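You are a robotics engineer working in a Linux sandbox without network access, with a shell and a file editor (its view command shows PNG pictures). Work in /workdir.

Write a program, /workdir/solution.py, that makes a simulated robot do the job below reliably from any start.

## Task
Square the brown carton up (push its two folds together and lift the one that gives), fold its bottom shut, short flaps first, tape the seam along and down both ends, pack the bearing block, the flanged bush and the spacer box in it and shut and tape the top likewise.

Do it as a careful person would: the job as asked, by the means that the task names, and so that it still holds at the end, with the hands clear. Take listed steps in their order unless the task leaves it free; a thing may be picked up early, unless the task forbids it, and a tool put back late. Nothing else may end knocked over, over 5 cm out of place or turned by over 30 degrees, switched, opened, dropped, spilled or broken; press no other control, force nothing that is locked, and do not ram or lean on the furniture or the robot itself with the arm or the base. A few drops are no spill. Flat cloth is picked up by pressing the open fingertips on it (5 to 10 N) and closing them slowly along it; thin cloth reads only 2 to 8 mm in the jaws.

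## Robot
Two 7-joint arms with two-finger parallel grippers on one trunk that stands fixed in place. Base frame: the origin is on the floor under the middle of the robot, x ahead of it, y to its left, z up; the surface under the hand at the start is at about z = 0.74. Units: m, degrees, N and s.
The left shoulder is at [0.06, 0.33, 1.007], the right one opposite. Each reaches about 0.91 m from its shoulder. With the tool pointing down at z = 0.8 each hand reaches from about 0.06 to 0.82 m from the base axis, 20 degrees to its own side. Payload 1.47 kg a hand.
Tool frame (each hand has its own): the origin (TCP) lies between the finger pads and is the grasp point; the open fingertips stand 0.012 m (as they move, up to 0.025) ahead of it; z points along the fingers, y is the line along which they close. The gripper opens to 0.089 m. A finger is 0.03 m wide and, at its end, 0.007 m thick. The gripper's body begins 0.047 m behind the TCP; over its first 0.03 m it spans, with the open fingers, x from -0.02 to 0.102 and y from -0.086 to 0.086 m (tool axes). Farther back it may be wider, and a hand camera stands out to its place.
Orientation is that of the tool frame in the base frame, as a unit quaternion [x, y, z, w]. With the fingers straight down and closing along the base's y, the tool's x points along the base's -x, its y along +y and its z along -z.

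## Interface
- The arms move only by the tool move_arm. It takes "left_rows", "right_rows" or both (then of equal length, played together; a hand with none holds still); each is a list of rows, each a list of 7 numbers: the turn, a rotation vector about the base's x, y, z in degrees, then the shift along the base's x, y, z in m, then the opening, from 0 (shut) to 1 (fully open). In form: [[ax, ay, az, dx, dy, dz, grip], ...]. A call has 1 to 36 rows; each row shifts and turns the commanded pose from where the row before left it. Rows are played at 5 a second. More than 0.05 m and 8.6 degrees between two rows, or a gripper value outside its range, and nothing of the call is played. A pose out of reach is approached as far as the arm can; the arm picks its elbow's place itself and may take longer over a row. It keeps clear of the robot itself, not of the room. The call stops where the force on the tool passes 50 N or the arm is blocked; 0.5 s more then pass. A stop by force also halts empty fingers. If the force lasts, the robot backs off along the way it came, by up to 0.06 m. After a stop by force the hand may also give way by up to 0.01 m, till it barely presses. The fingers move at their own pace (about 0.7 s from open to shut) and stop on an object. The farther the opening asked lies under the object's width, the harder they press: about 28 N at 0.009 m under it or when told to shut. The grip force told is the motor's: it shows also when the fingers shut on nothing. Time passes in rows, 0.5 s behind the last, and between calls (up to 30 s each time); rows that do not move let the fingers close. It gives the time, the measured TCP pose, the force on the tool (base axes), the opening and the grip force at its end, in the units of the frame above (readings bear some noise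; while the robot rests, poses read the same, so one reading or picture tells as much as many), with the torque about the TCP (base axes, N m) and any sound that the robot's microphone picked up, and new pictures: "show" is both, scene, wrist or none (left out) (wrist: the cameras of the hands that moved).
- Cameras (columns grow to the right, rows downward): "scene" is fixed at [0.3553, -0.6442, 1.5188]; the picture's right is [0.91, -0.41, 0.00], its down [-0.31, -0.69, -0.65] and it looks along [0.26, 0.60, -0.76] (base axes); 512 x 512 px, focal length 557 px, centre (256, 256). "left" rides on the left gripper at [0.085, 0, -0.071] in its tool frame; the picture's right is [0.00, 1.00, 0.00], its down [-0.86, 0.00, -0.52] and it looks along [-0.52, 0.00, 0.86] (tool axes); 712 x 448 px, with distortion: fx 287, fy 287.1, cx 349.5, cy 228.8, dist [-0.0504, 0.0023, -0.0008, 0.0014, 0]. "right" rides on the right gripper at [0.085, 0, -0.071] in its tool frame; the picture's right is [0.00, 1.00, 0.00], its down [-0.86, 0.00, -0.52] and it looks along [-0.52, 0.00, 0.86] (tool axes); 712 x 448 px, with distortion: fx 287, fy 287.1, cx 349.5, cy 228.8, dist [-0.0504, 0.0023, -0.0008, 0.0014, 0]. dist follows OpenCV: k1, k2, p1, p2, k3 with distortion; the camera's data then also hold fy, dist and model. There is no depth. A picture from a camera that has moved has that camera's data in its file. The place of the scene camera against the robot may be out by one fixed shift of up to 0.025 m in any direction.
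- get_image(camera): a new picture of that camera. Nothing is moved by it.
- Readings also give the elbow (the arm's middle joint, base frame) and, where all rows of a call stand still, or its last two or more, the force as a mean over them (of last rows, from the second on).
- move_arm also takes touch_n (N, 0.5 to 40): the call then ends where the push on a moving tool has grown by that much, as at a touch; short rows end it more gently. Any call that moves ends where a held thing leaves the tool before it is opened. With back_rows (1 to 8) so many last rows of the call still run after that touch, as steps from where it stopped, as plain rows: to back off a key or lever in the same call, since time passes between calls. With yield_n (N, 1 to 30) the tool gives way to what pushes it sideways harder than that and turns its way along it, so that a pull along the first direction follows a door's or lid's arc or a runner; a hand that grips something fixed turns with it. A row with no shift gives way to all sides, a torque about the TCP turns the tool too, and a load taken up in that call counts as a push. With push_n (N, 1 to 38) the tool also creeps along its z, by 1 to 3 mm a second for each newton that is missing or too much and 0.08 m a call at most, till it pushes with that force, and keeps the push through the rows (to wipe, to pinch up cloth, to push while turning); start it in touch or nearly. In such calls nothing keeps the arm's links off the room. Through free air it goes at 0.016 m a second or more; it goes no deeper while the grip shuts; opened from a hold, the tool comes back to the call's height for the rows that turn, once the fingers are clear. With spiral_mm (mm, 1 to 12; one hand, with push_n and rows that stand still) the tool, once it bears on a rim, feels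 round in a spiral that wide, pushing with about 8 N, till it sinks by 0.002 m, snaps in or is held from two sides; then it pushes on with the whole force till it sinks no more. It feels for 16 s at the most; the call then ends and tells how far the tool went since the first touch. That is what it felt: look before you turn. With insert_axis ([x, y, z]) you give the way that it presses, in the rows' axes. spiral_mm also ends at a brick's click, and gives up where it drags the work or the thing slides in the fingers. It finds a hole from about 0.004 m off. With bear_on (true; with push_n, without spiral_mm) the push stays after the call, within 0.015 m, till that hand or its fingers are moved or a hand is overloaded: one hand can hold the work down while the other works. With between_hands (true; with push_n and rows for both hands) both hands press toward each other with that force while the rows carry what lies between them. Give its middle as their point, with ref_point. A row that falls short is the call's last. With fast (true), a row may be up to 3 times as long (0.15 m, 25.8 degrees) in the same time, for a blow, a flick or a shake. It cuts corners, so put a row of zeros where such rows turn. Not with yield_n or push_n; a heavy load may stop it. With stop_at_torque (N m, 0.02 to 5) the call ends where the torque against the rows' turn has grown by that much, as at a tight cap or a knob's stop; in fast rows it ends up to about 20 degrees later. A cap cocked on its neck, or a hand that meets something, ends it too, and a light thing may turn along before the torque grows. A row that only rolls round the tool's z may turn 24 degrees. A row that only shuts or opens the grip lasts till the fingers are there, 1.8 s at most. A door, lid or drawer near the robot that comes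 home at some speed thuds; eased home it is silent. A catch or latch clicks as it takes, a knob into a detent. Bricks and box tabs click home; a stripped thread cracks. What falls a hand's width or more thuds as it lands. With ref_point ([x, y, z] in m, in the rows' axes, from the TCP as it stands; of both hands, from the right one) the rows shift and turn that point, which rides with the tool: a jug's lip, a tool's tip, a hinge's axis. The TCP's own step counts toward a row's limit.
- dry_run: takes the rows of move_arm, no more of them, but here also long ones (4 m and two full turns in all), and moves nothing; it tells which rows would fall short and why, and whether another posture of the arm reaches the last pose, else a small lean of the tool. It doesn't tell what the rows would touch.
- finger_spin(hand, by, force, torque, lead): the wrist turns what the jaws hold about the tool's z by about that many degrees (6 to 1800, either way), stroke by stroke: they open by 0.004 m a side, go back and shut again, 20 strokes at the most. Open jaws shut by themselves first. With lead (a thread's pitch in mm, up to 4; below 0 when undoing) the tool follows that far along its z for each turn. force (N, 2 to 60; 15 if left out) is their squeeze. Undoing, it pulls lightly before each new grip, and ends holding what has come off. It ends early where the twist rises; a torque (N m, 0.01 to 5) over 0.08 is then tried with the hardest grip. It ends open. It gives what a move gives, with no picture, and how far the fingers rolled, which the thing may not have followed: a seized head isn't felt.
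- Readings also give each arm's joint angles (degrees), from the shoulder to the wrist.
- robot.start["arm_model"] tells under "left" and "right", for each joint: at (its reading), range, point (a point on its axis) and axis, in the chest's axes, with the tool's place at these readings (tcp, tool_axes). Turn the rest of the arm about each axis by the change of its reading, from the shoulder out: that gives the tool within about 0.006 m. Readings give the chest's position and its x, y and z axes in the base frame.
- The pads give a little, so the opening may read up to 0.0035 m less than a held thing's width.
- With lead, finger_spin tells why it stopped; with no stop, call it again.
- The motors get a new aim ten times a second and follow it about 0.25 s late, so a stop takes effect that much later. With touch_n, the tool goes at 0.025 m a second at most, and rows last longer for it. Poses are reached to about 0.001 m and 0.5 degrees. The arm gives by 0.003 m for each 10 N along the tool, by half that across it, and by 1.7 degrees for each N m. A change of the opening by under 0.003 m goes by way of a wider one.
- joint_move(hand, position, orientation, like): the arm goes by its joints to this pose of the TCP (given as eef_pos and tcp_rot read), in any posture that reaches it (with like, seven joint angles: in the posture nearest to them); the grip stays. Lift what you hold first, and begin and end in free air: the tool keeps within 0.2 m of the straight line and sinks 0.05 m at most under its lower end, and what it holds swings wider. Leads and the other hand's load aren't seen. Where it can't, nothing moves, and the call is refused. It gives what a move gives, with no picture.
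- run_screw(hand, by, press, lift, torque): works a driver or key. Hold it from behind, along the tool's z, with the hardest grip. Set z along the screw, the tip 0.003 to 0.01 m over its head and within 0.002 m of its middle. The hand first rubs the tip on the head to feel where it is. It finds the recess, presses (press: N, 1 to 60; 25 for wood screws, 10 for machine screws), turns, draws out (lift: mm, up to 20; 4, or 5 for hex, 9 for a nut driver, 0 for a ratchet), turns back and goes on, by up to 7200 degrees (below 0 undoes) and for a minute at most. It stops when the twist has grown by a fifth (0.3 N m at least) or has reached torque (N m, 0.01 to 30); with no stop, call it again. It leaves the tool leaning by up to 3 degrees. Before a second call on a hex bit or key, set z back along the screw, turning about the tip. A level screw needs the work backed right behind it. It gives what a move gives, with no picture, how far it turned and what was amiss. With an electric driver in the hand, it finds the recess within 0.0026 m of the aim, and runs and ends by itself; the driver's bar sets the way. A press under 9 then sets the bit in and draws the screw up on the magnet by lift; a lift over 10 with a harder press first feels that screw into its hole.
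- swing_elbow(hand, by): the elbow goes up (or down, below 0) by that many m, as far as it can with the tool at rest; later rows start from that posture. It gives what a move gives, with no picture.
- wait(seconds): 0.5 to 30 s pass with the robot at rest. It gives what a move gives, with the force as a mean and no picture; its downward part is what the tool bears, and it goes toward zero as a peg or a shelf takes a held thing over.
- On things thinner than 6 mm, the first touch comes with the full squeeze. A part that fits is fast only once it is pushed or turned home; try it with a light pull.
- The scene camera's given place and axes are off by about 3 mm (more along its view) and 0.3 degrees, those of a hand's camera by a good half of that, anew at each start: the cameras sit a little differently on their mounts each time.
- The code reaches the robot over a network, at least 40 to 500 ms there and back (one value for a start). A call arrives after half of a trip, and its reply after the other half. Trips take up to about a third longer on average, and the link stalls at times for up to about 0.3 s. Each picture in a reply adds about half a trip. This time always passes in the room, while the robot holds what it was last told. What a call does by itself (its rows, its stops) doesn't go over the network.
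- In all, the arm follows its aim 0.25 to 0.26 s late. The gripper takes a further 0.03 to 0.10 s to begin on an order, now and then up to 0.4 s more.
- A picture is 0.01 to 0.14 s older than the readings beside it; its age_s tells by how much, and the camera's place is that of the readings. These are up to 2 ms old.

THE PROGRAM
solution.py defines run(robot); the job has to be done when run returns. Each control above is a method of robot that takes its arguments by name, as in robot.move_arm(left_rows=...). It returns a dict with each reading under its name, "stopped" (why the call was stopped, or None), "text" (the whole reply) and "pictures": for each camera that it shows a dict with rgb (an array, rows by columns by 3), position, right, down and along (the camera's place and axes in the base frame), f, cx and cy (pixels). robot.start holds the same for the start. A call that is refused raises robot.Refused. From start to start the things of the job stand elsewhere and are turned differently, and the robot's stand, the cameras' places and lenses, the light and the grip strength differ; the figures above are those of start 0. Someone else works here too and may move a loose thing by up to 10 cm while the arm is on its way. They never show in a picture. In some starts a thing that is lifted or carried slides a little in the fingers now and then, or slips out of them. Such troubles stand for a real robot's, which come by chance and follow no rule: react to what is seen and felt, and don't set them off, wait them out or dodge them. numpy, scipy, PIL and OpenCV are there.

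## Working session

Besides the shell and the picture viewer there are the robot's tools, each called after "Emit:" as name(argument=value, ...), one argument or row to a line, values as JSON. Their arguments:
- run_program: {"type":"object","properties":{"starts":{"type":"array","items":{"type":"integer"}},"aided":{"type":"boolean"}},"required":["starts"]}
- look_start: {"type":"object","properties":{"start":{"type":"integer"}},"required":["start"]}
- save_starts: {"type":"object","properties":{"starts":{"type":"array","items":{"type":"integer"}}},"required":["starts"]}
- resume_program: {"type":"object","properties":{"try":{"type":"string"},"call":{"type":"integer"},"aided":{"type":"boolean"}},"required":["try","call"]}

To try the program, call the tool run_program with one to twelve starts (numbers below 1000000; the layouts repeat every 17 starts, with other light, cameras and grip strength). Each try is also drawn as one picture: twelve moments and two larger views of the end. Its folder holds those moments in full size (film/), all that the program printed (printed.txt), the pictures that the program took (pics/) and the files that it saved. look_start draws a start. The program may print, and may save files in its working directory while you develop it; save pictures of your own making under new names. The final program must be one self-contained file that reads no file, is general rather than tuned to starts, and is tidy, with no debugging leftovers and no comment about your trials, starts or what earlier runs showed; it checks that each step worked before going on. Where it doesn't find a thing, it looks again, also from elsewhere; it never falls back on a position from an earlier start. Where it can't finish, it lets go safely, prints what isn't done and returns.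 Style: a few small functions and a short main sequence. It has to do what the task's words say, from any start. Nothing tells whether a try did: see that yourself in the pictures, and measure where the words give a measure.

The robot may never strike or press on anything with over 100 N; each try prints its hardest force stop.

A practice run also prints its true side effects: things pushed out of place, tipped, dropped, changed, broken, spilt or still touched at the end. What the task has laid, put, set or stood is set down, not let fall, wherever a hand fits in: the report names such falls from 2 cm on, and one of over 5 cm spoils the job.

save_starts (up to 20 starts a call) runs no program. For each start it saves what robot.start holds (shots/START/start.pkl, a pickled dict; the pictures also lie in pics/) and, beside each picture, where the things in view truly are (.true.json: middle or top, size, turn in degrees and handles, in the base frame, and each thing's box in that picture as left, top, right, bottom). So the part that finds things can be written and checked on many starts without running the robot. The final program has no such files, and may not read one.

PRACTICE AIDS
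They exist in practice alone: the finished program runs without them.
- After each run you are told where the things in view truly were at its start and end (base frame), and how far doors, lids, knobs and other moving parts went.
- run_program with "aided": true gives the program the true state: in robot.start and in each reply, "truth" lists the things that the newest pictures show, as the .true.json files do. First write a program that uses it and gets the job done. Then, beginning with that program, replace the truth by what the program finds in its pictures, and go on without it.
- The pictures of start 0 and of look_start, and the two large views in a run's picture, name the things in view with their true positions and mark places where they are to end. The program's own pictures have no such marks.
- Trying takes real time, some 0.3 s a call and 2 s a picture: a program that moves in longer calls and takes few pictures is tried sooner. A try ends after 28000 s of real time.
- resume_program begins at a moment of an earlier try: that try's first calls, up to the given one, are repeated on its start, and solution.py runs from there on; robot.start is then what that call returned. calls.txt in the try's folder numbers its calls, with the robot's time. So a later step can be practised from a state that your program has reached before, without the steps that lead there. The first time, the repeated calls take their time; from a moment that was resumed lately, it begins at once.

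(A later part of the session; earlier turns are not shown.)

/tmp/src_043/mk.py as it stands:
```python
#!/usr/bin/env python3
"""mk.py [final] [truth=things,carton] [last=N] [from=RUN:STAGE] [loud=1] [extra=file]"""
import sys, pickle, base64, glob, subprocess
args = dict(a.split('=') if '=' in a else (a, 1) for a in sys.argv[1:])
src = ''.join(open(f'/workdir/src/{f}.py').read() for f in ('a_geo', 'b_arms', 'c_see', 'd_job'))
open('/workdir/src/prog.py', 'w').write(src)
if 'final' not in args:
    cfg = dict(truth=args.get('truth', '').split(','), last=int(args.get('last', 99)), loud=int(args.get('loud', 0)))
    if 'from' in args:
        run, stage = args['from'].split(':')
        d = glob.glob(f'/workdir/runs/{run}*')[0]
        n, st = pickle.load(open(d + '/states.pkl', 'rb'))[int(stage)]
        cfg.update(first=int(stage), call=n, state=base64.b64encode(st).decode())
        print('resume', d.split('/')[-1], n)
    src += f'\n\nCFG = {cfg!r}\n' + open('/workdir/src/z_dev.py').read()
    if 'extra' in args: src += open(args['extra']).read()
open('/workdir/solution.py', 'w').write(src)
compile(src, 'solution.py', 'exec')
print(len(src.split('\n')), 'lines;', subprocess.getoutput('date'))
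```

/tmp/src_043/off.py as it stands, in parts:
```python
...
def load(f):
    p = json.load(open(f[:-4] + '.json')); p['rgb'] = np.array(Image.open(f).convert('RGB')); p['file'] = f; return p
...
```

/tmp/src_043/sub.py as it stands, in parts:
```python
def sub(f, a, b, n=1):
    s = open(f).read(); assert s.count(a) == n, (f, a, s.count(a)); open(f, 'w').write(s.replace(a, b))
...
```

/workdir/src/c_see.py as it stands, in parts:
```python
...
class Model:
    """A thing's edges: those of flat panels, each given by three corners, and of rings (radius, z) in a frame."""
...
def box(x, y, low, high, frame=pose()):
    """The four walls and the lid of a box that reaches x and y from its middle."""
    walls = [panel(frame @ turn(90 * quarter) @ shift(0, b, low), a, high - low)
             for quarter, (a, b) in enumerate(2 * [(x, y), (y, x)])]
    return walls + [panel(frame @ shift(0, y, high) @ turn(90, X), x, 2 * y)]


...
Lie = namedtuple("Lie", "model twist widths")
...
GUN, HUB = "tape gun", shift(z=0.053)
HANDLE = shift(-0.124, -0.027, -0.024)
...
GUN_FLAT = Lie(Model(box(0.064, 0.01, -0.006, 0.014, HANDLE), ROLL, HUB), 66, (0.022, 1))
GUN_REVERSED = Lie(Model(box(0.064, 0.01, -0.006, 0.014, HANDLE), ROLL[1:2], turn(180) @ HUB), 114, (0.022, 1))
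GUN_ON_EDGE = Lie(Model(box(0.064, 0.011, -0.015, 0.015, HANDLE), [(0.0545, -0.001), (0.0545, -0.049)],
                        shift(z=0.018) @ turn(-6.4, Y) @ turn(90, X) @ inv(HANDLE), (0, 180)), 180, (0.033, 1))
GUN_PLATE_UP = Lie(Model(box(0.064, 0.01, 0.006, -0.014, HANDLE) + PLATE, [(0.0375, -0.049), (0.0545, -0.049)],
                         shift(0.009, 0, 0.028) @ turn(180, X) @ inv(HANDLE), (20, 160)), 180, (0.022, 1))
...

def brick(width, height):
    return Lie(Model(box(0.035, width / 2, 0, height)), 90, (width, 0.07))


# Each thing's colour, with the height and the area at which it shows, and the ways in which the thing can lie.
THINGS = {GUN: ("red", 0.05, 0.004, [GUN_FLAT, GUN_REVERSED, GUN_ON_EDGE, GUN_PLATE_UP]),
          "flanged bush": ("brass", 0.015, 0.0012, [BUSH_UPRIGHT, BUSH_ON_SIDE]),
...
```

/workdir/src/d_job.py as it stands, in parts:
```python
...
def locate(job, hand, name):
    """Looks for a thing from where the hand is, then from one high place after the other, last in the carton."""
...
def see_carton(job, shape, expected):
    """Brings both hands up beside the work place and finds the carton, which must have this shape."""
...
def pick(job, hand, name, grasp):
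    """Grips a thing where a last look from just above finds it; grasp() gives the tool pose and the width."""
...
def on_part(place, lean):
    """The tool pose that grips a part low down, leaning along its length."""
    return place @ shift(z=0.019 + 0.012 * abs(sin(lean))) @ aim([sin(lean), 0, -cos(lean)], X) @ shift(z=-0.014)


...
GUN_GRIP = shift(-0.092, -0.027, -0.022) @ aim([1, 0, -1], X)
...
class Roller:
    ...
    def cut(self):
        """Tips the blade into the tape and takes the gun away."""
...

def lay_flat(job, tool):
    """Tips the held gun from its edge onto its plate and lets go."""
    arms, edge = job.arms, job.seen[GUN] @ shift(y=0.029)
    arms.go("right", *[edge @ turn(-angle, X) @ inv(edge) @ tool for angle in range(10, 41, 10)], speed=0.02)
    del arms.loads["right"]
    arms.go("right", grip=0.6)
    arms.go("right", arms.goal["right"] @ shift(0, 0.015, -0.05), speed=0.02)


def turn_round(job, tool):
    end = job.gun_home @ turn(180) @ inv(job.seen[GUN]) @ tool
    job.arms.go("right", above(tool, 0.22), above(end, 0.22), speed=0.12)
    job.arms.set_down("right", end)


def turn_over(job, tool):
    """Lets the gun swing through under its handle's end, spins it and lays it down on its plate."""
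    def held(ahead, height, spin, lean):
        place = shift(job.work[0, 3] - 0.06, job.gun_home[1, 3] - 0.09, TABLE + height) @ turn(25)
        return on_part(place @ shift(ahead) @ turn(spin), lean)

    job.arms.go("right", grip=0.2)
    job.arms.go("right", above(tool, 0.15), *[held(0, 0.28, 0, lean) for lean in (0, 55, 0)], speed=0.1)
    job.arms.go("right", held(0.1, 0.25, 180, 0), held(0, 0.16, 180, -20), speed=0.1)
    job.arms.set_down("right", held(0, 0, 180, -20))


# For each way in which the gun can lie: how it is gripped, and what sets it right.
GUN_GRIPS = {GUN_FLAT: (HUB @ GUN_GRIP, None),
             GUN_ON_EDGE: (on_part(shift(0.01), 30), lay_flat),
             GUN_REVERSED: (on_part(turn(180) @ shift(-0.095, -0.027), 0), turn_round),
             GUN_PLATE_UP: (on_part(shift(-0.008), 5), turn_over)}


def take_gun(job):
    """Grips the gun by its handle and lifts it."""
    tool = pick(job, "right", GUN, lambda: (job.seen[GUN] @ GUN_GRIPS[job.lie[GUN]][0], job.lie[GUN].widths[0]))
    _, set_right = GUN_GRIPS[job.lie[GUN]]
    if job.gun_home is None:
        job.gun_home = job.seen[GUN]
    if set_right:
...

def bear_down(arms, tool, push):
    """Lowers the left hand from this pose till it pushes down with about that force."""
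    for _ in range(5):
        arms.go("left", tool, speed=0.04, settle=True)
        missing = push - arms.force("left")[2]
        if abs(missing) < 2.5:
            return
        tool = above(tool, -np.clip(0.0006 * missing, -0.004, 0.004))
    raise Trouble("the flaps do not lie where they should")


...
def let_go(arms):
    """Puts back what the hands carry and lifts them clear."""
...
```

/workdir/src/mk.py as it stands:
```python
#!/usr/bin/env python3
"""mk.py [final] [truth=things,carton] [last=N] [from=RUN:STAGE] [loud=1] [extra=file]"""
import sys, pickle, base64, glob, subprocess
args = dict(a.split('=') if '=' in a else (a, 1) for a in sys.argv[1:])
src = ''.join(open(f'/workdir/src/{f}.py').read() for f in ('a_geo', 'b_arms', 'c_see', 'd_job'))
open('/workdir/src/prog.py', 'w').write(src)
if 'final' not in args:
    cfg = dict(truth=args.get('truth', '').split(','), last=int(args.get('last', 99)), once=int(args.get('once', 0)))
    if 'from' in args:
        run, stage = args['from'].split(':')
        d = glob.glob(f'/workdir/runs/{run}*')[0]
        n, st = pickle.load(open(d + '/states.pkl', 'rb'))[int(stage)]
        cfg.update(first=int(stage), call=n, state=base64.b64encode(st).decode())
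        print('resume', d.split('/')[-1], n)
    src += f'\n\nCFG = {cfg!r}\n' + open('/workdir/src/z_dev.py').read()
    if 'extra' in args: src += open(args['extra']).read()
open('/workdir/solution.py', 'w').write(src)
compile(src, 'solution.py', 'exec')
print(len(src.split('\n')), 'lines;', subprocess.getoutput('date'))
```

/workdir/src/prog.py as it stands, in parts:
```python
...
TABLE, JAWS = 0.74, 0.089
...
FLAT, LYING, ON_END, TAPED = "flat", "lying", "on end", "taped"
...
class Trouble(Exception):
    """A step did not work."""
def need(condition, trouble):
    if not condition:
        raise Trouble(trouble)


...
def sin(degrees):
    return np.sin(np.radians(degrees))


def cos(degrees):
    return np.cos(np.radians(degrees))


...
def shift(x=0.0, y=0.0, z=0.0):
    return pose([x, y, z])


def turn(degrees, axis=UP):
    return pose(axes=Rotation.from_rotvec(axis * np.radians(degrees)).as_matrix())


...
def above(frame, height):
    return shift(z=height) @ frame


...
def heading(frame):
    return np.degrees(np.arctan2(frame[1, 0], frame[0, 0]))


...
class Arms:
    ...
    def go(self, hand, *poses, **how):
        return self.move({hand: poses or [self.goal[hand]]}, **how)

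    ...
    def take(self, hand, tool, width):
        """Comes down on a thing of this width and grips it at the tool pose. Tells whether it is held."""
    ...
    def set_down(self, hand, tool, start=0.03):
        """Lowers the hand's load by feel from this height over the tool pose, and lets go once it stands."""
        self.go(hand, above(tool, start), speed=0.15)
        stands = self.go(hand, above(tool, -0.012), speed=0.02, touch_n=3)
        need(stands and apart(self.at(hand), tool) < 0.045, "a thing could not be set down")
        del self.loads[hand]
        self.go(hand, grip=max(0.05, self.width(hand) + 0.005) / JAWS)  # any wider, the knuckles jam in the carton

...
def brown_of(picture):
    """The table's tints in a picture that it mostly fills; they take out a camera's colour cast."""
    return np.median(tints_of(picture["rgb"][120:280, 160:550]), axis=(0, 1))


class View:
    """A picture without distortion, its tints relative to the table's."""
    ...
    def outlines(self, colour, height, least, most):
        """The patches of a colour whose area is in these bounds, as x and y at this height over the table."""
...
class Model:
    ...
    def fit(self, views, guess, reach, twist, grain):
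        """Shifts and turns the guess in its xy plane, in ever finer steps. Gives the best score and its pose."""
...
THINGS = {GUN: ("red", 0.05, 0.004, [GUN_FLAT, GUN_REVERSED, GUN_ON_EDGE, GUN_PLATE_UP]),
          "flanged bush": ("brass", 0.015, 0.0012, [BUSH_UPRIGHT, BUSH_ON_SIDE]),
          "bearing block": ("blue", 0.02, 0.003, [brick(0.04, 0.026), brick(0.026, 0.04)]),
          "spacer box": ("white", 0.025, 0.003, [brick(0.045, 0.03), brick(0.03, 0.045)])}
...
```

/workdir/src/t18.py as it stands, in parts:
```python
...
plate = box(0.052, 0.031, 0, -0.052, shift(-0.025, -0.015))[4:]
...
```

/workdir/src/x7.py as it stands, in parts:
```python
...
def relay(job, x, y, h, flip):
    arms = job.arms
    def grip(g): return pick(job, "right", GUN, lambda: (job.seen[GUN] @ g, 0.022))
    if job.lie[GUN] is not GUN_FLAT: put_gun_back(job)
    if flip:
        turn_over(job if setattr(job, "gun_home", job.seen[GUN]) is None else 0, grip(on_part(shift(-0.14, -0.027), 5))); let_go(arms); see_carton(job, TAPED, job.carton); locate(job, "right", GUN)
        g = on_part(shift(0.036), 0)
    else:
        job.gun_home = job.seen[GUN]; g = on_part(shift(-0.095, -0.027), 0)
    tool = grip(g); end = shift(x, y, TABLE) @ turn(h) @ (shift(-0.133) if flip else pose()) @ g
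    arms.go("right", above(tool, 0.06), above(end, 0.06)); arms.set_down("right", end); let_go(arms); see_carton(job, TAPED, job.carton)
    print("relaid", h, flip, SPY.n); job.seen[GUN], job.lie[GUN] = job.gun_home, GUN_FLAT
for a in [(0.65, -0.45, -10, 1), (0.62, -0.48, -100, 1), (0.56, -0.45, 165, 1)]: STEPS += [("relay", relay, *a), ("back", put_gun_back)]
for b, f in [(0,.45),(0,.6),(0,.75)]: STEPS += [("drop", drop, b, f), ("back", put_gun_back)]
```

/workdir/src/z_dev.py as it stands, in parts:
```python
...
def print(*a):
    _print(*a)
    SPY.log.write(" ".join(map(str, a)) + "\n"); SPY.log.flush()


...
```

View /workdir/v/a.png

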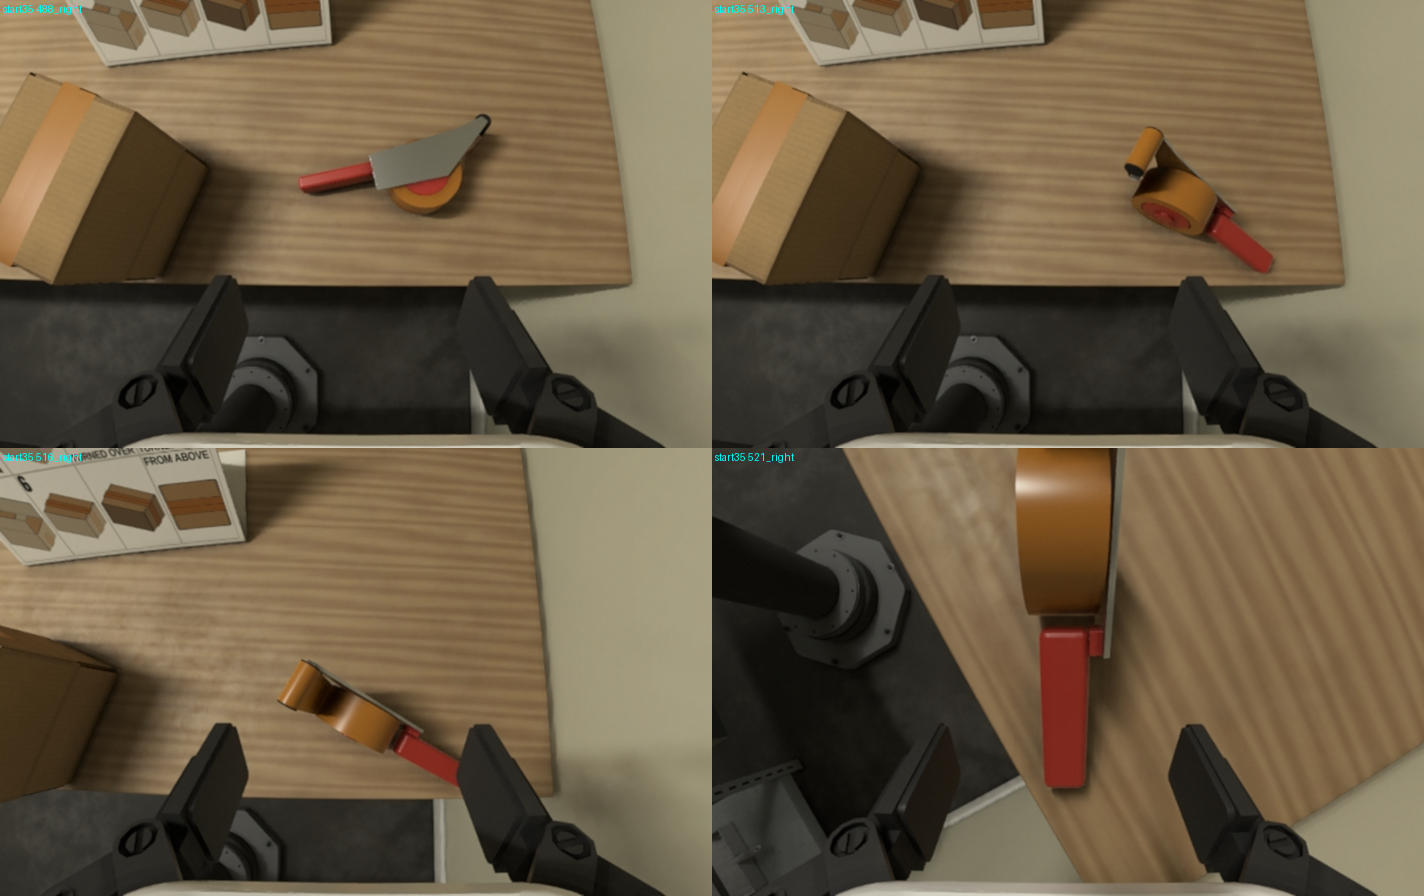

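```bash
cd /workdir/src; python3 - <<'E'
from sub import *
cut('c_see.py', 'GUN_ON_EDGE = Lie(', 'GUN_PLATE_UP = Lie(', '')
sub('c_see.py', '''def brick(width, height):''', '''def standing_gun(height, pitch, roll):
    frame = shift(z=height) @ turn(-pitch, Y) @ turn(roll, X) @ inv(HANDLE)
    rims = [(0.0545, -0.001), (0.0545, -0.049)]
    return Lie(Model(box(0.064, 0.011, -0.015, 0.015, HANDLE), rims, frame, (roll - 90, roll + 90)), 180, (0.033, 1))


def brick(width, height):''')
sub('c_see.py', '''# Each thing's colour,''', '''GUN_ON_EDGE, GUN_ON_BACK = standing_gun(0.018, 6.4, 90), standing_gun(0.034, 21.6, -90)

# Each thing's colour,''')
sub('c_see.py', 'GUN_ON_EDGE, GUN_PLATE_UP]', 'GUN_ON_EDGE, GUN_ON_BACK, GUN_PLATE_UP]')
cut('d_job.py', 'def lay_flat(', 'def bear_down(', '''def lay_flat(job, tool):
    """Tips the held gun from its edge or its back onto its plate and lets go."""
    arms, side = job.arms, 1 if job.lie[GUN] is GUN_ON_EDGE else -1
    edge = job.seen[GUN] @ shift(y=0.029 * side)
    arms.go("right", *[edge @ turn(-angle * side, X) @ inv(edge) @ tool for angle in range(10, 41, 10)], speed=0.02)
    del arms.loads["right"]
    arms.go("right", grip=0.6)
    arms.go("right", arms.goal["right"] @ shift(0, 0.015 * side, -0.05), speed=0.02)


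def move_gun(job, tool, place):
    end = place @ inv(job.seen[GUN]) @ tool
    job.arms.go("right", above(tool, 0.22), above(end, 0.22), speed=0.12)
    job.arms.set_down("right", end)


def turn_round(job, tool):
    move_gun(job, tool, job.gun_home @ turn(180))


def turn_over(job, tool):
    """Takes the gun to a clear spot, lets it hang from its handle's end, spins it and lays it down on its plate."""
    arms, spot = job.arms, shift(job.work[0, 3] - 0.06, job.gun_home[1, 3] - 0.09, TABLE) @ turn(25)

    def held(ahead, height, spin, lean):
        return on_part(spot @ shift(ahead, 0, height) @ turn(spin), lean)

    move_gun(job, tool, spot)
    need(arms.take("right", held(-0.005, 0, 0, 20), GUN_PLATE_UP.widths[0]), "the tape gun could not be gripped")
    arms.go("right", grip=0.2)
    arms.go("right", held(0.04, 0.13, 0, 20), held(0.12, 0.26, 0, 20), speed=0.08)
    arms.go("right", grip=0)
    arms.go("right", held(0.12, 0.26, 180, -30), held(0, 0.15, 180, -30), speed=0.08)
    arms.set_down("right", held(0, 0, 180, -20))


# For each way in which the gun can lie: how it is gripped, and what sets it right.
GUN_GRIPS = {GUN_FLAT: (HUB @ GUN_GRIP, None),
             GUN_ON_EDGE: (on_part(shift(0.01), 30), lay_flat),
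             GUN_ON_BACK: (on_part(shift(0.01, 0, 0.017), 15), lay_flat),
             GUN_REVERSED: (on_part(turn(180) @ shift(-0.095, -0.027), 0), turn_round),
             GUN_PLATE_UP: (on_part(shift(0.036), 0), turn_over)}


def take_gun(job):
    """Grips the gun by its handle and lifts it."""
    tool = pick(job, "right", GUN, lambda: (job.seen[GUN] @ GUN_GRIPS[job.lie[GUN]][0], job.lie[GUN].widths[0]))
    _, set_right = GUN_GRIPS[job.lie[GUN]]
    if job.gun_home is None:
        job.gun_home = job.seen[GUN]
    if set_right:
        set_right(job, tool)
        raise Trouble("the tape gun did not lie ready to hand")
    job.arms.loads["right"] = job.gun_home @ HUB @ GUN_GRIP
    job.arms.go("right", above(tool, 0.22), speed=0.12)


''')
E
cat sub.py; sed -n '/^# A way in which/,/^def find(/p' c_see.py; cat t18.py; tail -3 ../runs/058_start35/calls.txt | cut -c1-200; grep -n "^ *45[0-5]\b" ../runs/058_start35/calls.txt | cut -c1-160
```

```text
def sub(f, a, b, n=1):
    s = open(f).read(); assert s.count(a) == n, (f, a, s.count(a)); open(f, 'w').write(s.replace(a, b))
def cut(f, a, b, new):
    s = open(f).read(); i = s.index(a); j = s.index(b, i); open(f, 'w').write(s[:i] + new + s[j:])
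# A way in which a thing can lie: its model, how far that can be turned,
# and the thing's width for fingers that close along y and along x.
Lie = namedtuple("Lie", "model twist widths")

# The gun's frame has its origin on top of the roll's hub and its x axis along the handle.
GUN, HUB = "tape gun", shift(z=0.053)
HANDLE = shift(-0.124, -0.027, -0.024)
ROLL = [(0.0135, 0.004), (0.0375, -0.001), (0.0545, -0.001)]
PLATE = box(0.052, 0.031, 0, -0.052, shift(-0.025, -0.015))[4:]
GUN_FLAT = Lie(Model(box(0.064, 0.01, -0.006, 0.014, HANDLE), ROLL, HUB), 66, (0.022, 1))
GUN_REVERSED = Lie(Model(box(0.064, 0.01, -0.006, 0.014, HANDLE), ROLL[1:2], turn(180) @ HUB), 114, (0.022, 1))
GUN_PLATE_UP = Lie(Model(box(0.064, 0.01, 0.006, -0.014, HANDLE) + PLATE, [(0.0375, -0.049), (0.0545, -0.049)],
                         shift(0.009, 0, 0.028) @ turn(180, X) @ inv(HANDLE), (20, 160)), 180, (0.022, 1))

BUSH = [(0.0165, 0.03), (0.0115, 0.03), (0.023, 0.005)]
BUSH_UPRIGHT = Lie(Model((), BUSH), 0, (0.033, 0.033))
BUSH_ON_SIDE = Lie(Model((), BUSH, shift(0, 0.015, 0.023) @ turn(104, X)), 180, (0.03, 1))


def standing_gun(height, pitch, roll):
    frame = shift(z=height) @ turn(-pitch, Y) @ turn(roll, X) @ inv(HANDLE)
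    rims = [(0.0545, -0.001), (0.0545, -0.049)]
    return Lie(Model(box(0.064, 0.011, -0.015, 0.015, HANDLE), rims, frame, (roll - 90, roll + 90)), 180, (0.033, 1))


def brick(width, height):
    return Lie(Model(box(0.035, width / 2, 0, height)), 90, (width, 0.07))


GUN_ON_EDGE, GUN_ON_BACK = standing_gun(0.018, 6.4, 90), standing_gun(0.034, 21.6, -90)

# Each thing's colour, with the height and the area at which it shows, and the ways in which the thing can lie.
THINGS = {GUN: ("red", 0.05, 0.004, [GUN_FLAT, GUN_REVERSED, GUN_ON_EDGE, GUN_ON_BACK, GUN_PLATE_UP]),
          "flanged bush": ("brass", 0.015, 0.0012, [BUSH_UPRIGHT, BUSH_ON_SIDE]),
          "bearing block": ("blue", 0.02, 0.003, [brick(0.04, 0.026), brick(0.026, 0.04)]),
          "spacer box": ("white", 0.025, 0.003, [brick(0.045, 0.03), brick(0.03, 0.045)])}


def find(views, name):
from off import *
from multiprocessing import Pool
OV = shift(z=0.028) @ turn(180, Y) @ shift(0.009) @ inv(HANDLE)
plate = box(0.052, 0.031, 0, -0.052, shift(-0.025, -0.015))[4:]
M = dict(flat=(GUN_FLAT,66), edge=(GUN_ON_EDGE,180),
  askew=(Model(box(0.064, 0.01, -0.006, 0.014, HANDLE), ROLL[1:2], turn(180) @ HUB),114),
  over=(Model(box(0.055, 0.01, 0.006, -0.014, shift(-0.009) @ HANDLE)+plate, [(0.0375,-0.049),(0.0545,-0.049)], OV, (20,160)),180))
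def scores(view):
    r={k:(0,None) for k in M}
    for o in view.outlines('red',0.05,0.0012,0.009):
        (x,y),_=cv2.minEnclosingCircle(o)
        if not(0.28<x<0.95 and abs(y)<0.8): continue
        for k,(m,tw) in M.items():
            s,p=m.fit([view],shift(x,y,TABLE),0.017,tw,0.004)
            if s>r[k][0]: r[k]=(s,p)
    return r
def line(tag,r): return tag+' '+' '.join(f'{k} {s:.2f}'+(f'({p[0,3]:.3f},{p[1,3]:.3f},{heading(p):.0f})' if s>.3 else '') for k,(s,p) in r.items())
def one(a):
    P,n=a
    br=brown_of(load(P+'006_right.png'))
    return line(f'{P[14:26]} {n}',scores(View(load(P+f'{n:03d}_right.png'),br)))
if __name__=='__main__':
    A=[('/workdir/runs/051_start204/pics/',n) for n in (6,196,260,264,267,270,273,276)]+[('/workdir/runs/049_start108/pics/',n) for n in (6,195,222,225,228,232,235,238)]
    for l in Pool(4).map(one,A): print(l)
505 1045.4 s move_arm
506 1046.4 s move_arm
507 1047.8 s move_arm
450:450 947.2 s joint_move
451:451 948.1 s move_arm
452:452 948.5 s get_image
453:453 948.9 s get_image
454:454 954.5 s move_arm
455:455 955.5 s move_arm
```

```bash
cd /workdir/src; nproc; cat > t19.py <<'E'
from off import *
from multiprocessing import Pool
import time
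NAMES='flat rev edge back over'.split()
def scores(view):
    r={k:(0,None) for k in NAMES}
    for o in view.outlines('red',0.05,0.004/3,0.01):
        (x,y),_=cv2.minEnclosingCircle(o)
        if not(0.28<x<0.95 and -0.85<y<0.75): continue
        for k,l in zip(NAMES,THINGS[GUN][3]):
            s,p=l.model.fit([view],shift(x,y,TABLE),0.017,l.twist,0.004)
            if s>r[k][0]: r[k]=(s,p)
    return r
def line(tag,r): return tag+' '+' '.join(f'{k} {s:.2f}'+(f'({p[0,3]:.3f},{p[1,3]:.3f},{heading(p):.0f})' if s>.34 else '') for k,(s,p) in r.items())
def one(a):
    f,b=a
    cv2.setNumThreads(1)
    t=time.process_time()
    r=scores(View(load(f),brown_of(load(b))))
    return f[14:].replace('/pics',''), r, time.process_time()-t
if __name__=='__main__':
    R='/workdir/runs/'
    A=[(R+f'058_start35/pics/{n}_right.png',R+'047_start35/pics/006_right.png') for n in (488,513,516,521)]
    A+=[(R+f'051_start204/pics/{n:03d}_right.png',R+'051_start204/pics/006_right.png') for n in (6,196,260,264,267,270,273,276)]
    for f,r,t in Pool(4).map(one,A): print(line(f,r), round(t,1))
E
python3 t19.py
```

```text
2
058_start35/488_right.png flat 0.12 rev 0.21 edge 0.27 back 0.29 over 0.51(0.638,-0.325,-77) 1.2
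058_start35/513_right.png flat 0.12 rev 0.23 edge 0.25 back 0.38(0.532,-0.618,61) over 0.19 1.2
058_start35/516_right.png flat 0.19 rev 0.21 edge 0.37(0.530,-0.627,61) back 0.43(0.536,-0.614,61) over 0.15 1.2
058_start35/521_right.png flat 0.11 rev 0.21 edge 0.35(0.539,-0.616,61) back 0.46(0.535,-0.617,61) over 0.19 1.1
051_start204/006_right.png flat 0.55(0.633,-0.549,33) rev 0.37(0.634,-0.550,-92) edge 0.23 back 0.22 over 0.36(0.528,-0.635,51) 2.4
051_start204/196_right.png flat 0.54(0.633,-0.547,34) rev 0.26 edge 0.15 back 0.16 over 0.28 2.3
051_start204/260_right.png flat 0.00 rev 0.00 edge 0.00 back 0.00 over 0.00 0.0
051_start204/264_right.png flat 0.15 rev 0.32 edge 0.22 back 0.29 over 0.49(0.577,-0.741,80) 1.2
051_start204/267_right.png flat 0.11 rev 0.36(0.589,-0.724,86) edge 0.18 back 0.25 over 0.50(0.579,-0.741,81) 1.2
051_start204/270_right.png flat 0.11 rev 0.25 edge 0.22 back 0.27 over 0.49(0.576,-0.739,79) 1.2
051_start204/273_right.png flat 0.00 rev 0.00 edge 0.00 back 0.00 over 0.00 0.0
051_start204/276_right.png flat 0.00 rev 0.00 edge 0.00 back 0.00 over 0.00 0.0
```

```bash
cd /workdir/src; cat > t20.py <<'E'
from off import *
R='/workdir/runs/'
br=brown_of(load(R+'047_start35/pics/006_right.png'))
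V=[View(load(R+f'058_start35/pics/{n}_right.png'),br) for n in (513,516,521)]
for p in (17,18.5,20,21.6,23):
  for dh in (-0.002,0,0.002):
    h=0.064*sin(p)+0.011*cos(p)+dh
    l=standing_gun(h,p,-90)
    print(p,round(h,4),[(round(s,2),g[:2,3].round(3).tolist()) for s,g in (l.model.fit([v],shift(0.535,-0.617,TABLE)@turn(60),0.017,6,0.004) for v in V)])
E
python3 t20.py | sed 's/np.float[0-9]*//g'
cat > t21.py <<'E'
from t19 import *
if __name__=='__main__':
    A=[]
    for d in sorted(glob.glob('/workdir/runs/05[01]_*')+glob.glob('/workdir/runs/049_*')):
        b=d+'/pics/006_right.png'
        if not glob.glob(b): continue
        A+=[(f,b) for f in sorted(glob.glob(d+'/pics/*_right.png'))]
    print(len(A))
    out=Pool(2).map(one,A)
    pickle.dump(out,open('/tmp/gun.pkl','wb'))
E
timeout 560 python3 t21.py
```

```text
17 0.0272 [((0.35), [0.53, -0.625]), ((0.39), [0.536, -0.614]), ((0.34), [0.535, -0.618])]
17 0.0292 [((0.35), [0.53, -0.624]), ((0.4), [0.536, -0.614]), ((0.34), [0.536, -0.616])]
17 0.0312 [((0.35), [0.53, -0.623]), ((0.4), [0.537, -0.613]), ((0.35), [0.536, -0.616])]
18.5 0.0287 [((0.36), [0.531, -0.623]), ((0.4), [0.537, -0.613]), ((0.38), [0.535, -0.618])]
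18.5 0.0307 [((0.36), [0.531, -0.622]), ((0.41), [0.537, -0.612]), ((0.39), [0.535, -0.618])]
18.5 0.0327 [((0.36), [0.53, -0.621]), ((0.41), [0.537, -0.612]), ((0.4), [0.535, -0.618])]
20 0.0302 [((0.38), [0.531, -0.621]), ((0.41), [0.538, -0.612]), ((0.42), [0.535, -0.617])]
20 0.0322 [((0.37), [0.531, -0.62]), ((0.41), [0.537, -0.612]), ((0.43), [0.535, -0.618])]
20 0.0342 [((0.37), [0.531, -0.619]), ((0.42), [0.538, -0.612]), ((0.44), [0.536, -0.618])]
21.6 0.0318 [((0.39), [0.532, -0.619]), ((0.42), [0.538, -0.611]), ((0.45), [0.535, -0.617])]
21.6 0.0338 [((0.38), [0.532, -0.618]), ((0.43), [0.536, -0.614]), ((0.46), [0.535, -0.618])]
21.6 0.0358 [((0.38), [0.531, -0.617]), ((0.43), [0.536, -0.614]), ((0.44), [0.535, -0.618])]
23 0.0331 [((0.38), [0.532, -0.617]), ((0.44), [0.537, -0.613]), ((0.45), [0.535, -0.617])]
23 0.0351 [((0.38), [0.532, -0.616]), ((0.44), [0.537, -0.613]), ((0.43), [0.535, -0.617])]
23 0.0371 [((0.38), [0.532, -0.615]), ((0.45), [0.537, -0.613]), ((0.41), [0.536, -0.618])]
731
```

```bash
cd /workdir/src; cat > t22.py <<'E'
from t19 import *
out=pickle.load(open('/tmp/gun.pkl','rb'))
m=[]
for f,r,t in out:
    k=max(r,key=lambda k:r[k][0])
    if r[k][0]>0.35:
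        o=max(r[j][0] for j in r if j!=k)
        if k!='flat' or r[k][0]-o<0.07: print(line(f,r))
        else: m.append(r[k][0]-o)
print(len(m),np.percentile(m,[0,5,50]), max(t for *_,t in out))
E
python3 t22.py | cut -c1-190
```

```text
Traceback (most recent call last):
  File "/workdir/src/t22.py", line 2, in <module>
    out=pickle.load(open('/tmp/gun.pkl','rb'))
                    ~~~~^^^^^^^^^^^^^^^^^^^^^
FileNotFoundError: [Errno 2] No such file or directory: '/tmp/gun.pkl'
```

```bash
cd /workdir/src; pgrep -fa t21; sed -i "s/for f in sorted(glob.glob(d+'\/pics\/\*_right.png'))\]/for f in sorted(glob.glob(d+'\/pics\/*_right.png')) if f==b or not glob.glob(d+'\/pics\/%03d_left.png'%(int(f.split('\/')[-1][:3])-1))]/" t21.py; cat t21.py; export OMP_NUM_THREADS=1 OPENBLAS_NUM_THREADS=1; time timeout 560 python3 t21.py && python3 t22.py | cut -c1-190
```

```text
from t19 import *
if __name__=='__main__':
    A=[]
    for d in sorted(glob.glob('/workdir/runs/05[01]_*')+glob.glob('/workdir/runs/049_*')):
        b=d+'/pics/006_right.png'
        if not glob.glob(b): continue
        A+=[(f,b) for f in sorted(glob.glob(d+'/pics/*_right.png')) if f==b or not glob.glob(d+'/pics/%03d_left.png'%(int(f.split('/')[-1][:3])-1))]
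    print(len(A))
    out=Pool(2).map(one,A)
    pickle.dump(out,open('/tmp/gun.pkl','wb'))
281
049_start112/000_right.png flat 0.36(0.548,-0.529,25) rev 0.29 edge 0.22 back 0.19 over 0.16
051_start204/264_right.png flat 0.15 rev 0.32 edge 0.22 back 0.29 over 0.49(0.577,-0.741,80)
051_start204/267_right.png flat 0.11 rev 0.36(0.589,-0.724,86) edge 0.18 back 0.25 over 0.50(0.579,-0.741,81)
051_start204/270_right.png flat 0.11 rev 0.25 edge 0.22 back 0.27 over 0.49(0.576,-0.739,79)
051_start204/293_right.png flat 0.15 rev 0.32 edge 0.23 back 0.29 over 0.48(0.577,-0.741,80)
051_start204/296_right.png flat 0.11 rev 0.36(0.589,-0.724,86) edge 0.18 back 0.25 over 0.51(0.579,-0.742,81)
051_start204/299_right.png flat 0.10 rev 0.26 edge 0.22 back 0.27 over 0.49(0.576,-0.739,79)
051_start204/322_right.png flat 0.15 rev 0.32 edge 0.23 back 0.29 over 0.49(0.577,-0.741,79)
051_start204/325_right.png flat 0.09 rev 0.36(0.589,-0.724,87) edge 0.15 back 0.25 over 0.50(0.580,-0.742,81)
051_start204/329_right.png flat 0.11 rev 0.26 edge 0.22 back 0.27 over 0.50(0.577,-0.739,79)
051_start204/351_right.png flat 0.15 rev 0.32 edge 0.23 back 0.29 over 0.49(0.576,-0.741,79)
051_start204/355_right.png flat 0.11 rev 0.35(0.589,-0.725,86) edge 0.17 back 0.24 over 0.50(0.579,-0.741,81)
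051_start204/358_right.png flat 0.11 rev 0.23 edge 0.22 back 0.27 over 0.49(0.576,-0.739,79)
051_start204/381_right.png flat 0.15 rev 0.35(0.579,-0.740,87) edge 0.23 back 0.29 over 0.49(0.577,-0.740,79)
051_start204/384_right.png flat 0.11 rev 0.36(0.589,-0.723,86) edge 0.18 back 0.24 over 0.50(0.580,-0.742,81)
051_start204/387_right.png flat 0.11 rev 0.24 edge 0.22 back 0.27 over 0.50(0.577,-0.739,79)
051_start204/410_right.png flat 0.15 rev 0.33 edge 0.24 back 0.29 over 0.49(0.577,-0.741,80)
051_start204/413_right.png flat 0.10 rev 0.35(0.589,-0.725,86) edge 0.21 back 0.25 over 0.51(0.579,-0.741,81)
051_start204/416_right.png flat 0.12 rev 0.24 edge 0.21 back 0.28 over 0.50(0.576,-0.739,79)
051_start204/439_right.png flat 0.15 rev 0.34 edge 0.24 back 0.29 over 0.49(0.577,-0.741,80)
051_start204/442_right.png flat 0.11 rev 0.36(0.589,-0.724,86) edge 0.17 back 0.24 over 0.50(0.580,-0.741,81)
051_start204/445_right.png flat 0.11 rev 0.27 edge 0.22 back 0.26 over 0.50(0.576,-0.739,79)
051_start206/000_right.png flat 0.37(0.660,-0.528,28) rev 0.31 edge 0.29 back 0.29 over 0.25
136 [0.082 0.106 0.223] 4.265982917999992
real	3m47.633s
user	6m51.902s
sys	0m1.772s
```

```bash
cd /workdir/src; python3 - <<'E'
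from sub import *
cut('x7.py', '    if flip:', '        g = on_part(shift(0.036)', '''    if flip:
        job.gun_home = job.seen[GUN]; tool = grip(on_part(shift(-0.095, -0.027), 0)); job.seen[GUN] = job.seen[GUN] @ shift(-0.133, -0.027)
        try: turn_over(job, tool)
        finally: job.seen[GUN] = job.gun_home
        let_go(arms); see_carton(job, TAPED, job.carton); locate(job, "right", GUN)
        if job.lie[GUN] is not GUN_PLATE_UP: return print("not plate up", SPY.n)
''')
sub('x7.py', 'for b, f in [(0,.45),(0,.6),(0,.75)]', 'for b, f in []')
E
./mk.py from=047_start35:10 extra=x7.py
```

```text
resume 047_start35 205
1261 lines; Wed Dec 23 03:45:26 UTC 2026
```

Emit:
resume_program(
  try="047_start35",
  call=205,
  aided=true,
)

```text
start 35: the program ran to its end; ended at 2474 s after 1428 calls; force stops 0; side effects: none; picture: runs/059_start35/film.png
truly, at the start (base frame, m): brown carton middle [0.66, -0.108, 0.742], turned -90.0 degrees; bearing block middle [0.745, 0.161, 0.753], turned -142.0 degrees; brown carton inside top [0.616, -0.108, 0.818], turned -90.0 degrees; flanged bush middle [0.544, 0.131, 0.755], turned -24.0 degrees; spacer box middle [0.529, 0.208, 0.755], turned -3.0 degrees; brown carton back bottom flap middle [0.572, -0.259, 0.751], turned to 0.0 degrees (shut 90.0, open 0.0); brown carton right bottom flap middle [0.576, -0.284, 0.744], turned to -0.0 degrees (shut 90.0, open 0.0); brown carton front bottom flap middle [0.571, -0.109, 0.742], turned to 0.0 degrees (shut 90.0, open 0.0); brown carton left bottom flap middle [0.575, -0.084, 0.748], turned to 0.0 degrees (shut 90.0, open 0.0); brown carton back wall middle [0.661, -0.258, 0.751], turned to 178.0 degrees (shut 90.0, open 0.0); brown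 carton right wall middle [0.661, -0.283, 0.744], turned to 2.0 degrees (shut 90.0, open 0.0); brown carton left wall middle [0.66, -0.083, 0.748], turned to 2.0 degrees (shut 90.0, open 0.0); brown carton back top flap middle [0.75, -0.258, 0.751], turned to 0.0 degrees (shut 90.0, open 0.0); brown carton right top flap middle [0.746, -0.283, 0.744], turned to -0.0 degrees (shut 90.0, open 0.0); brown carton front top flap middle [0.749, -0.108, 0.742], turned to 0.0 degrees (shut 90.0, open 0.0); brown carton left top flap middle [0.745, -0.083, 0.748], turned to 0.0 degrees (shut 90.0, open 0.0)
truly, at the end (base frame, m): brown carton middle [0.572, -0.074, 0.866], turned -21.0 degrees; bearing block middle [0.673, 0.36, 0.753], turned -143.0 degrees; brown carton inside top [0.599, -0.003, 0.911], turned -21.0 degrees; flanged bush middle [0.553, 0.48, 0.755], turned -23.0 degrees; spacer box middle [0.532, 0.36, 0.755], turned -3.0 degrees; red tape gun middle [0.858, -0.707, 0.769], turned 26.0 degrees; brown carton back bottom flap middle [0.615, 0.033, 0.917], turned to 90.2 degrees (shut 90.0, open 0.0); brown carton left bottom flap middle [0.541, 0.019, 0.913], turned to 89.9 degrees (shut 90.0, open 0.0); brown carton back wall middle [0.629, 0.068, 0.866], turned to 91.2 degrees (shut 90.0, open 0.0); brown carton left wall middle [0.505, 0.033, 0.866], turned to 88.8 degrees (shut 90.0, open 0.0); brown carton front bottom flap middle [0.585, -0.039, 0.917], turned to 90.2 degrees (shut 90.0, open 0.0); brown carton right bottom flap middle [0.66, -0.025, 0.913], turned to 89.9 degrees (shut 90.0, open 0.0); brown carton right wall middle [0.696, -0.039, 0.866], turned to 88.8 degrees (shut 90.0, open 0.0); brown carton back top flap middle [0.628,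 0.068, 0.778], turned to 1.2 degrees (shut 90.0, open 0.0); brown carton left top flap middle [0.505, 0.033, 0.782], turned to 0.0 degrees (shut 90.0, open 0.0)
truly, parts that move: brown carton back bottom flap turns from 90 (shut) to 0 (open) degrees: 0 at the start, 0 to 90.2 on the way, 90.2 at the end; brown carton right bottom flap turns from 90 (shut) to 0 (open) degrees: -0 at the start, -0 to 89.9 on the way, 89.9 at the end; brown carton front bottom flap turns from 90 (shut) to 0 (open) degrees: 0 at the start, 0 to 90.2 on the way, 90.2 at the end; brown carton left bottom flap turns from 90 (shut) to 0 (open) degrees: 0 at the start, 0 to 89.9 on the way, 89.9 at the end; brown carton back wall turns from 90 (shut) to 0 (open) degrees: 178 at the start, 91.2 to 178 on the way, 91.2 at the end; brown carton right wall turns from 90 (shut) to 0 (open) degrees: 2 at the start, 2 to 88.8 on the way, 88.8 at the end; brown carton left wall turns from 90 (shut) to 0 (open) degrees: 2 at the start, 2 to 88.8 on the way, 88.8 at the end; brown carton back top flap turns from 90 (shut) to 0 (open) degrees: 0 at the start, 0 to 1.2 on the way, 1.2 at the end
relaid -10 1 272
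TROUBLE 306 back Trouble('the tape gun did not lie ready to hand') ['put_gun_back:925', 'take_gun:878']
relaid -100 1 409
TROUBLE 443 back Trouble('the tape gun did not lie ready to hand') ['put_gun_back:925', 'take_gun:878']
TROUBLE 508 relay Trouble('a thing slipped out of the fingers') ['relay:1249', 'turn_over:858']
TROUBLE 655 relay Trouble('the tape gun could not be gripped') ['relay:1248', 'grip:1245']
TROUBLE 817 relay Trouble('the tape gun could not be gripped') ['relay:1248', 'grip:1245']
TROUBLE 979 relay Trouble('the tape gun could not be gripped') ['relay:1248', 'grip:1245']
TROUBLE 1141 relay Trouble('the tape gun could not be gripped') ['relay:1248', 'grip:1245']
TROUBLE 1303 relay Trouble('the tape gun could not be gripped') ['relay:1248', 'grip:1245']
TROUBLE 1465 relay Trouble('the tape gun could not be gripped') ['relay:1248', 'grip:1245']
TROUBLE 1627 relay Trouble('the tape gun could not be gripped') ['relay:1248', 'grip:1245']
GAVE UP 14 relay the tape gun could not be gripped
```

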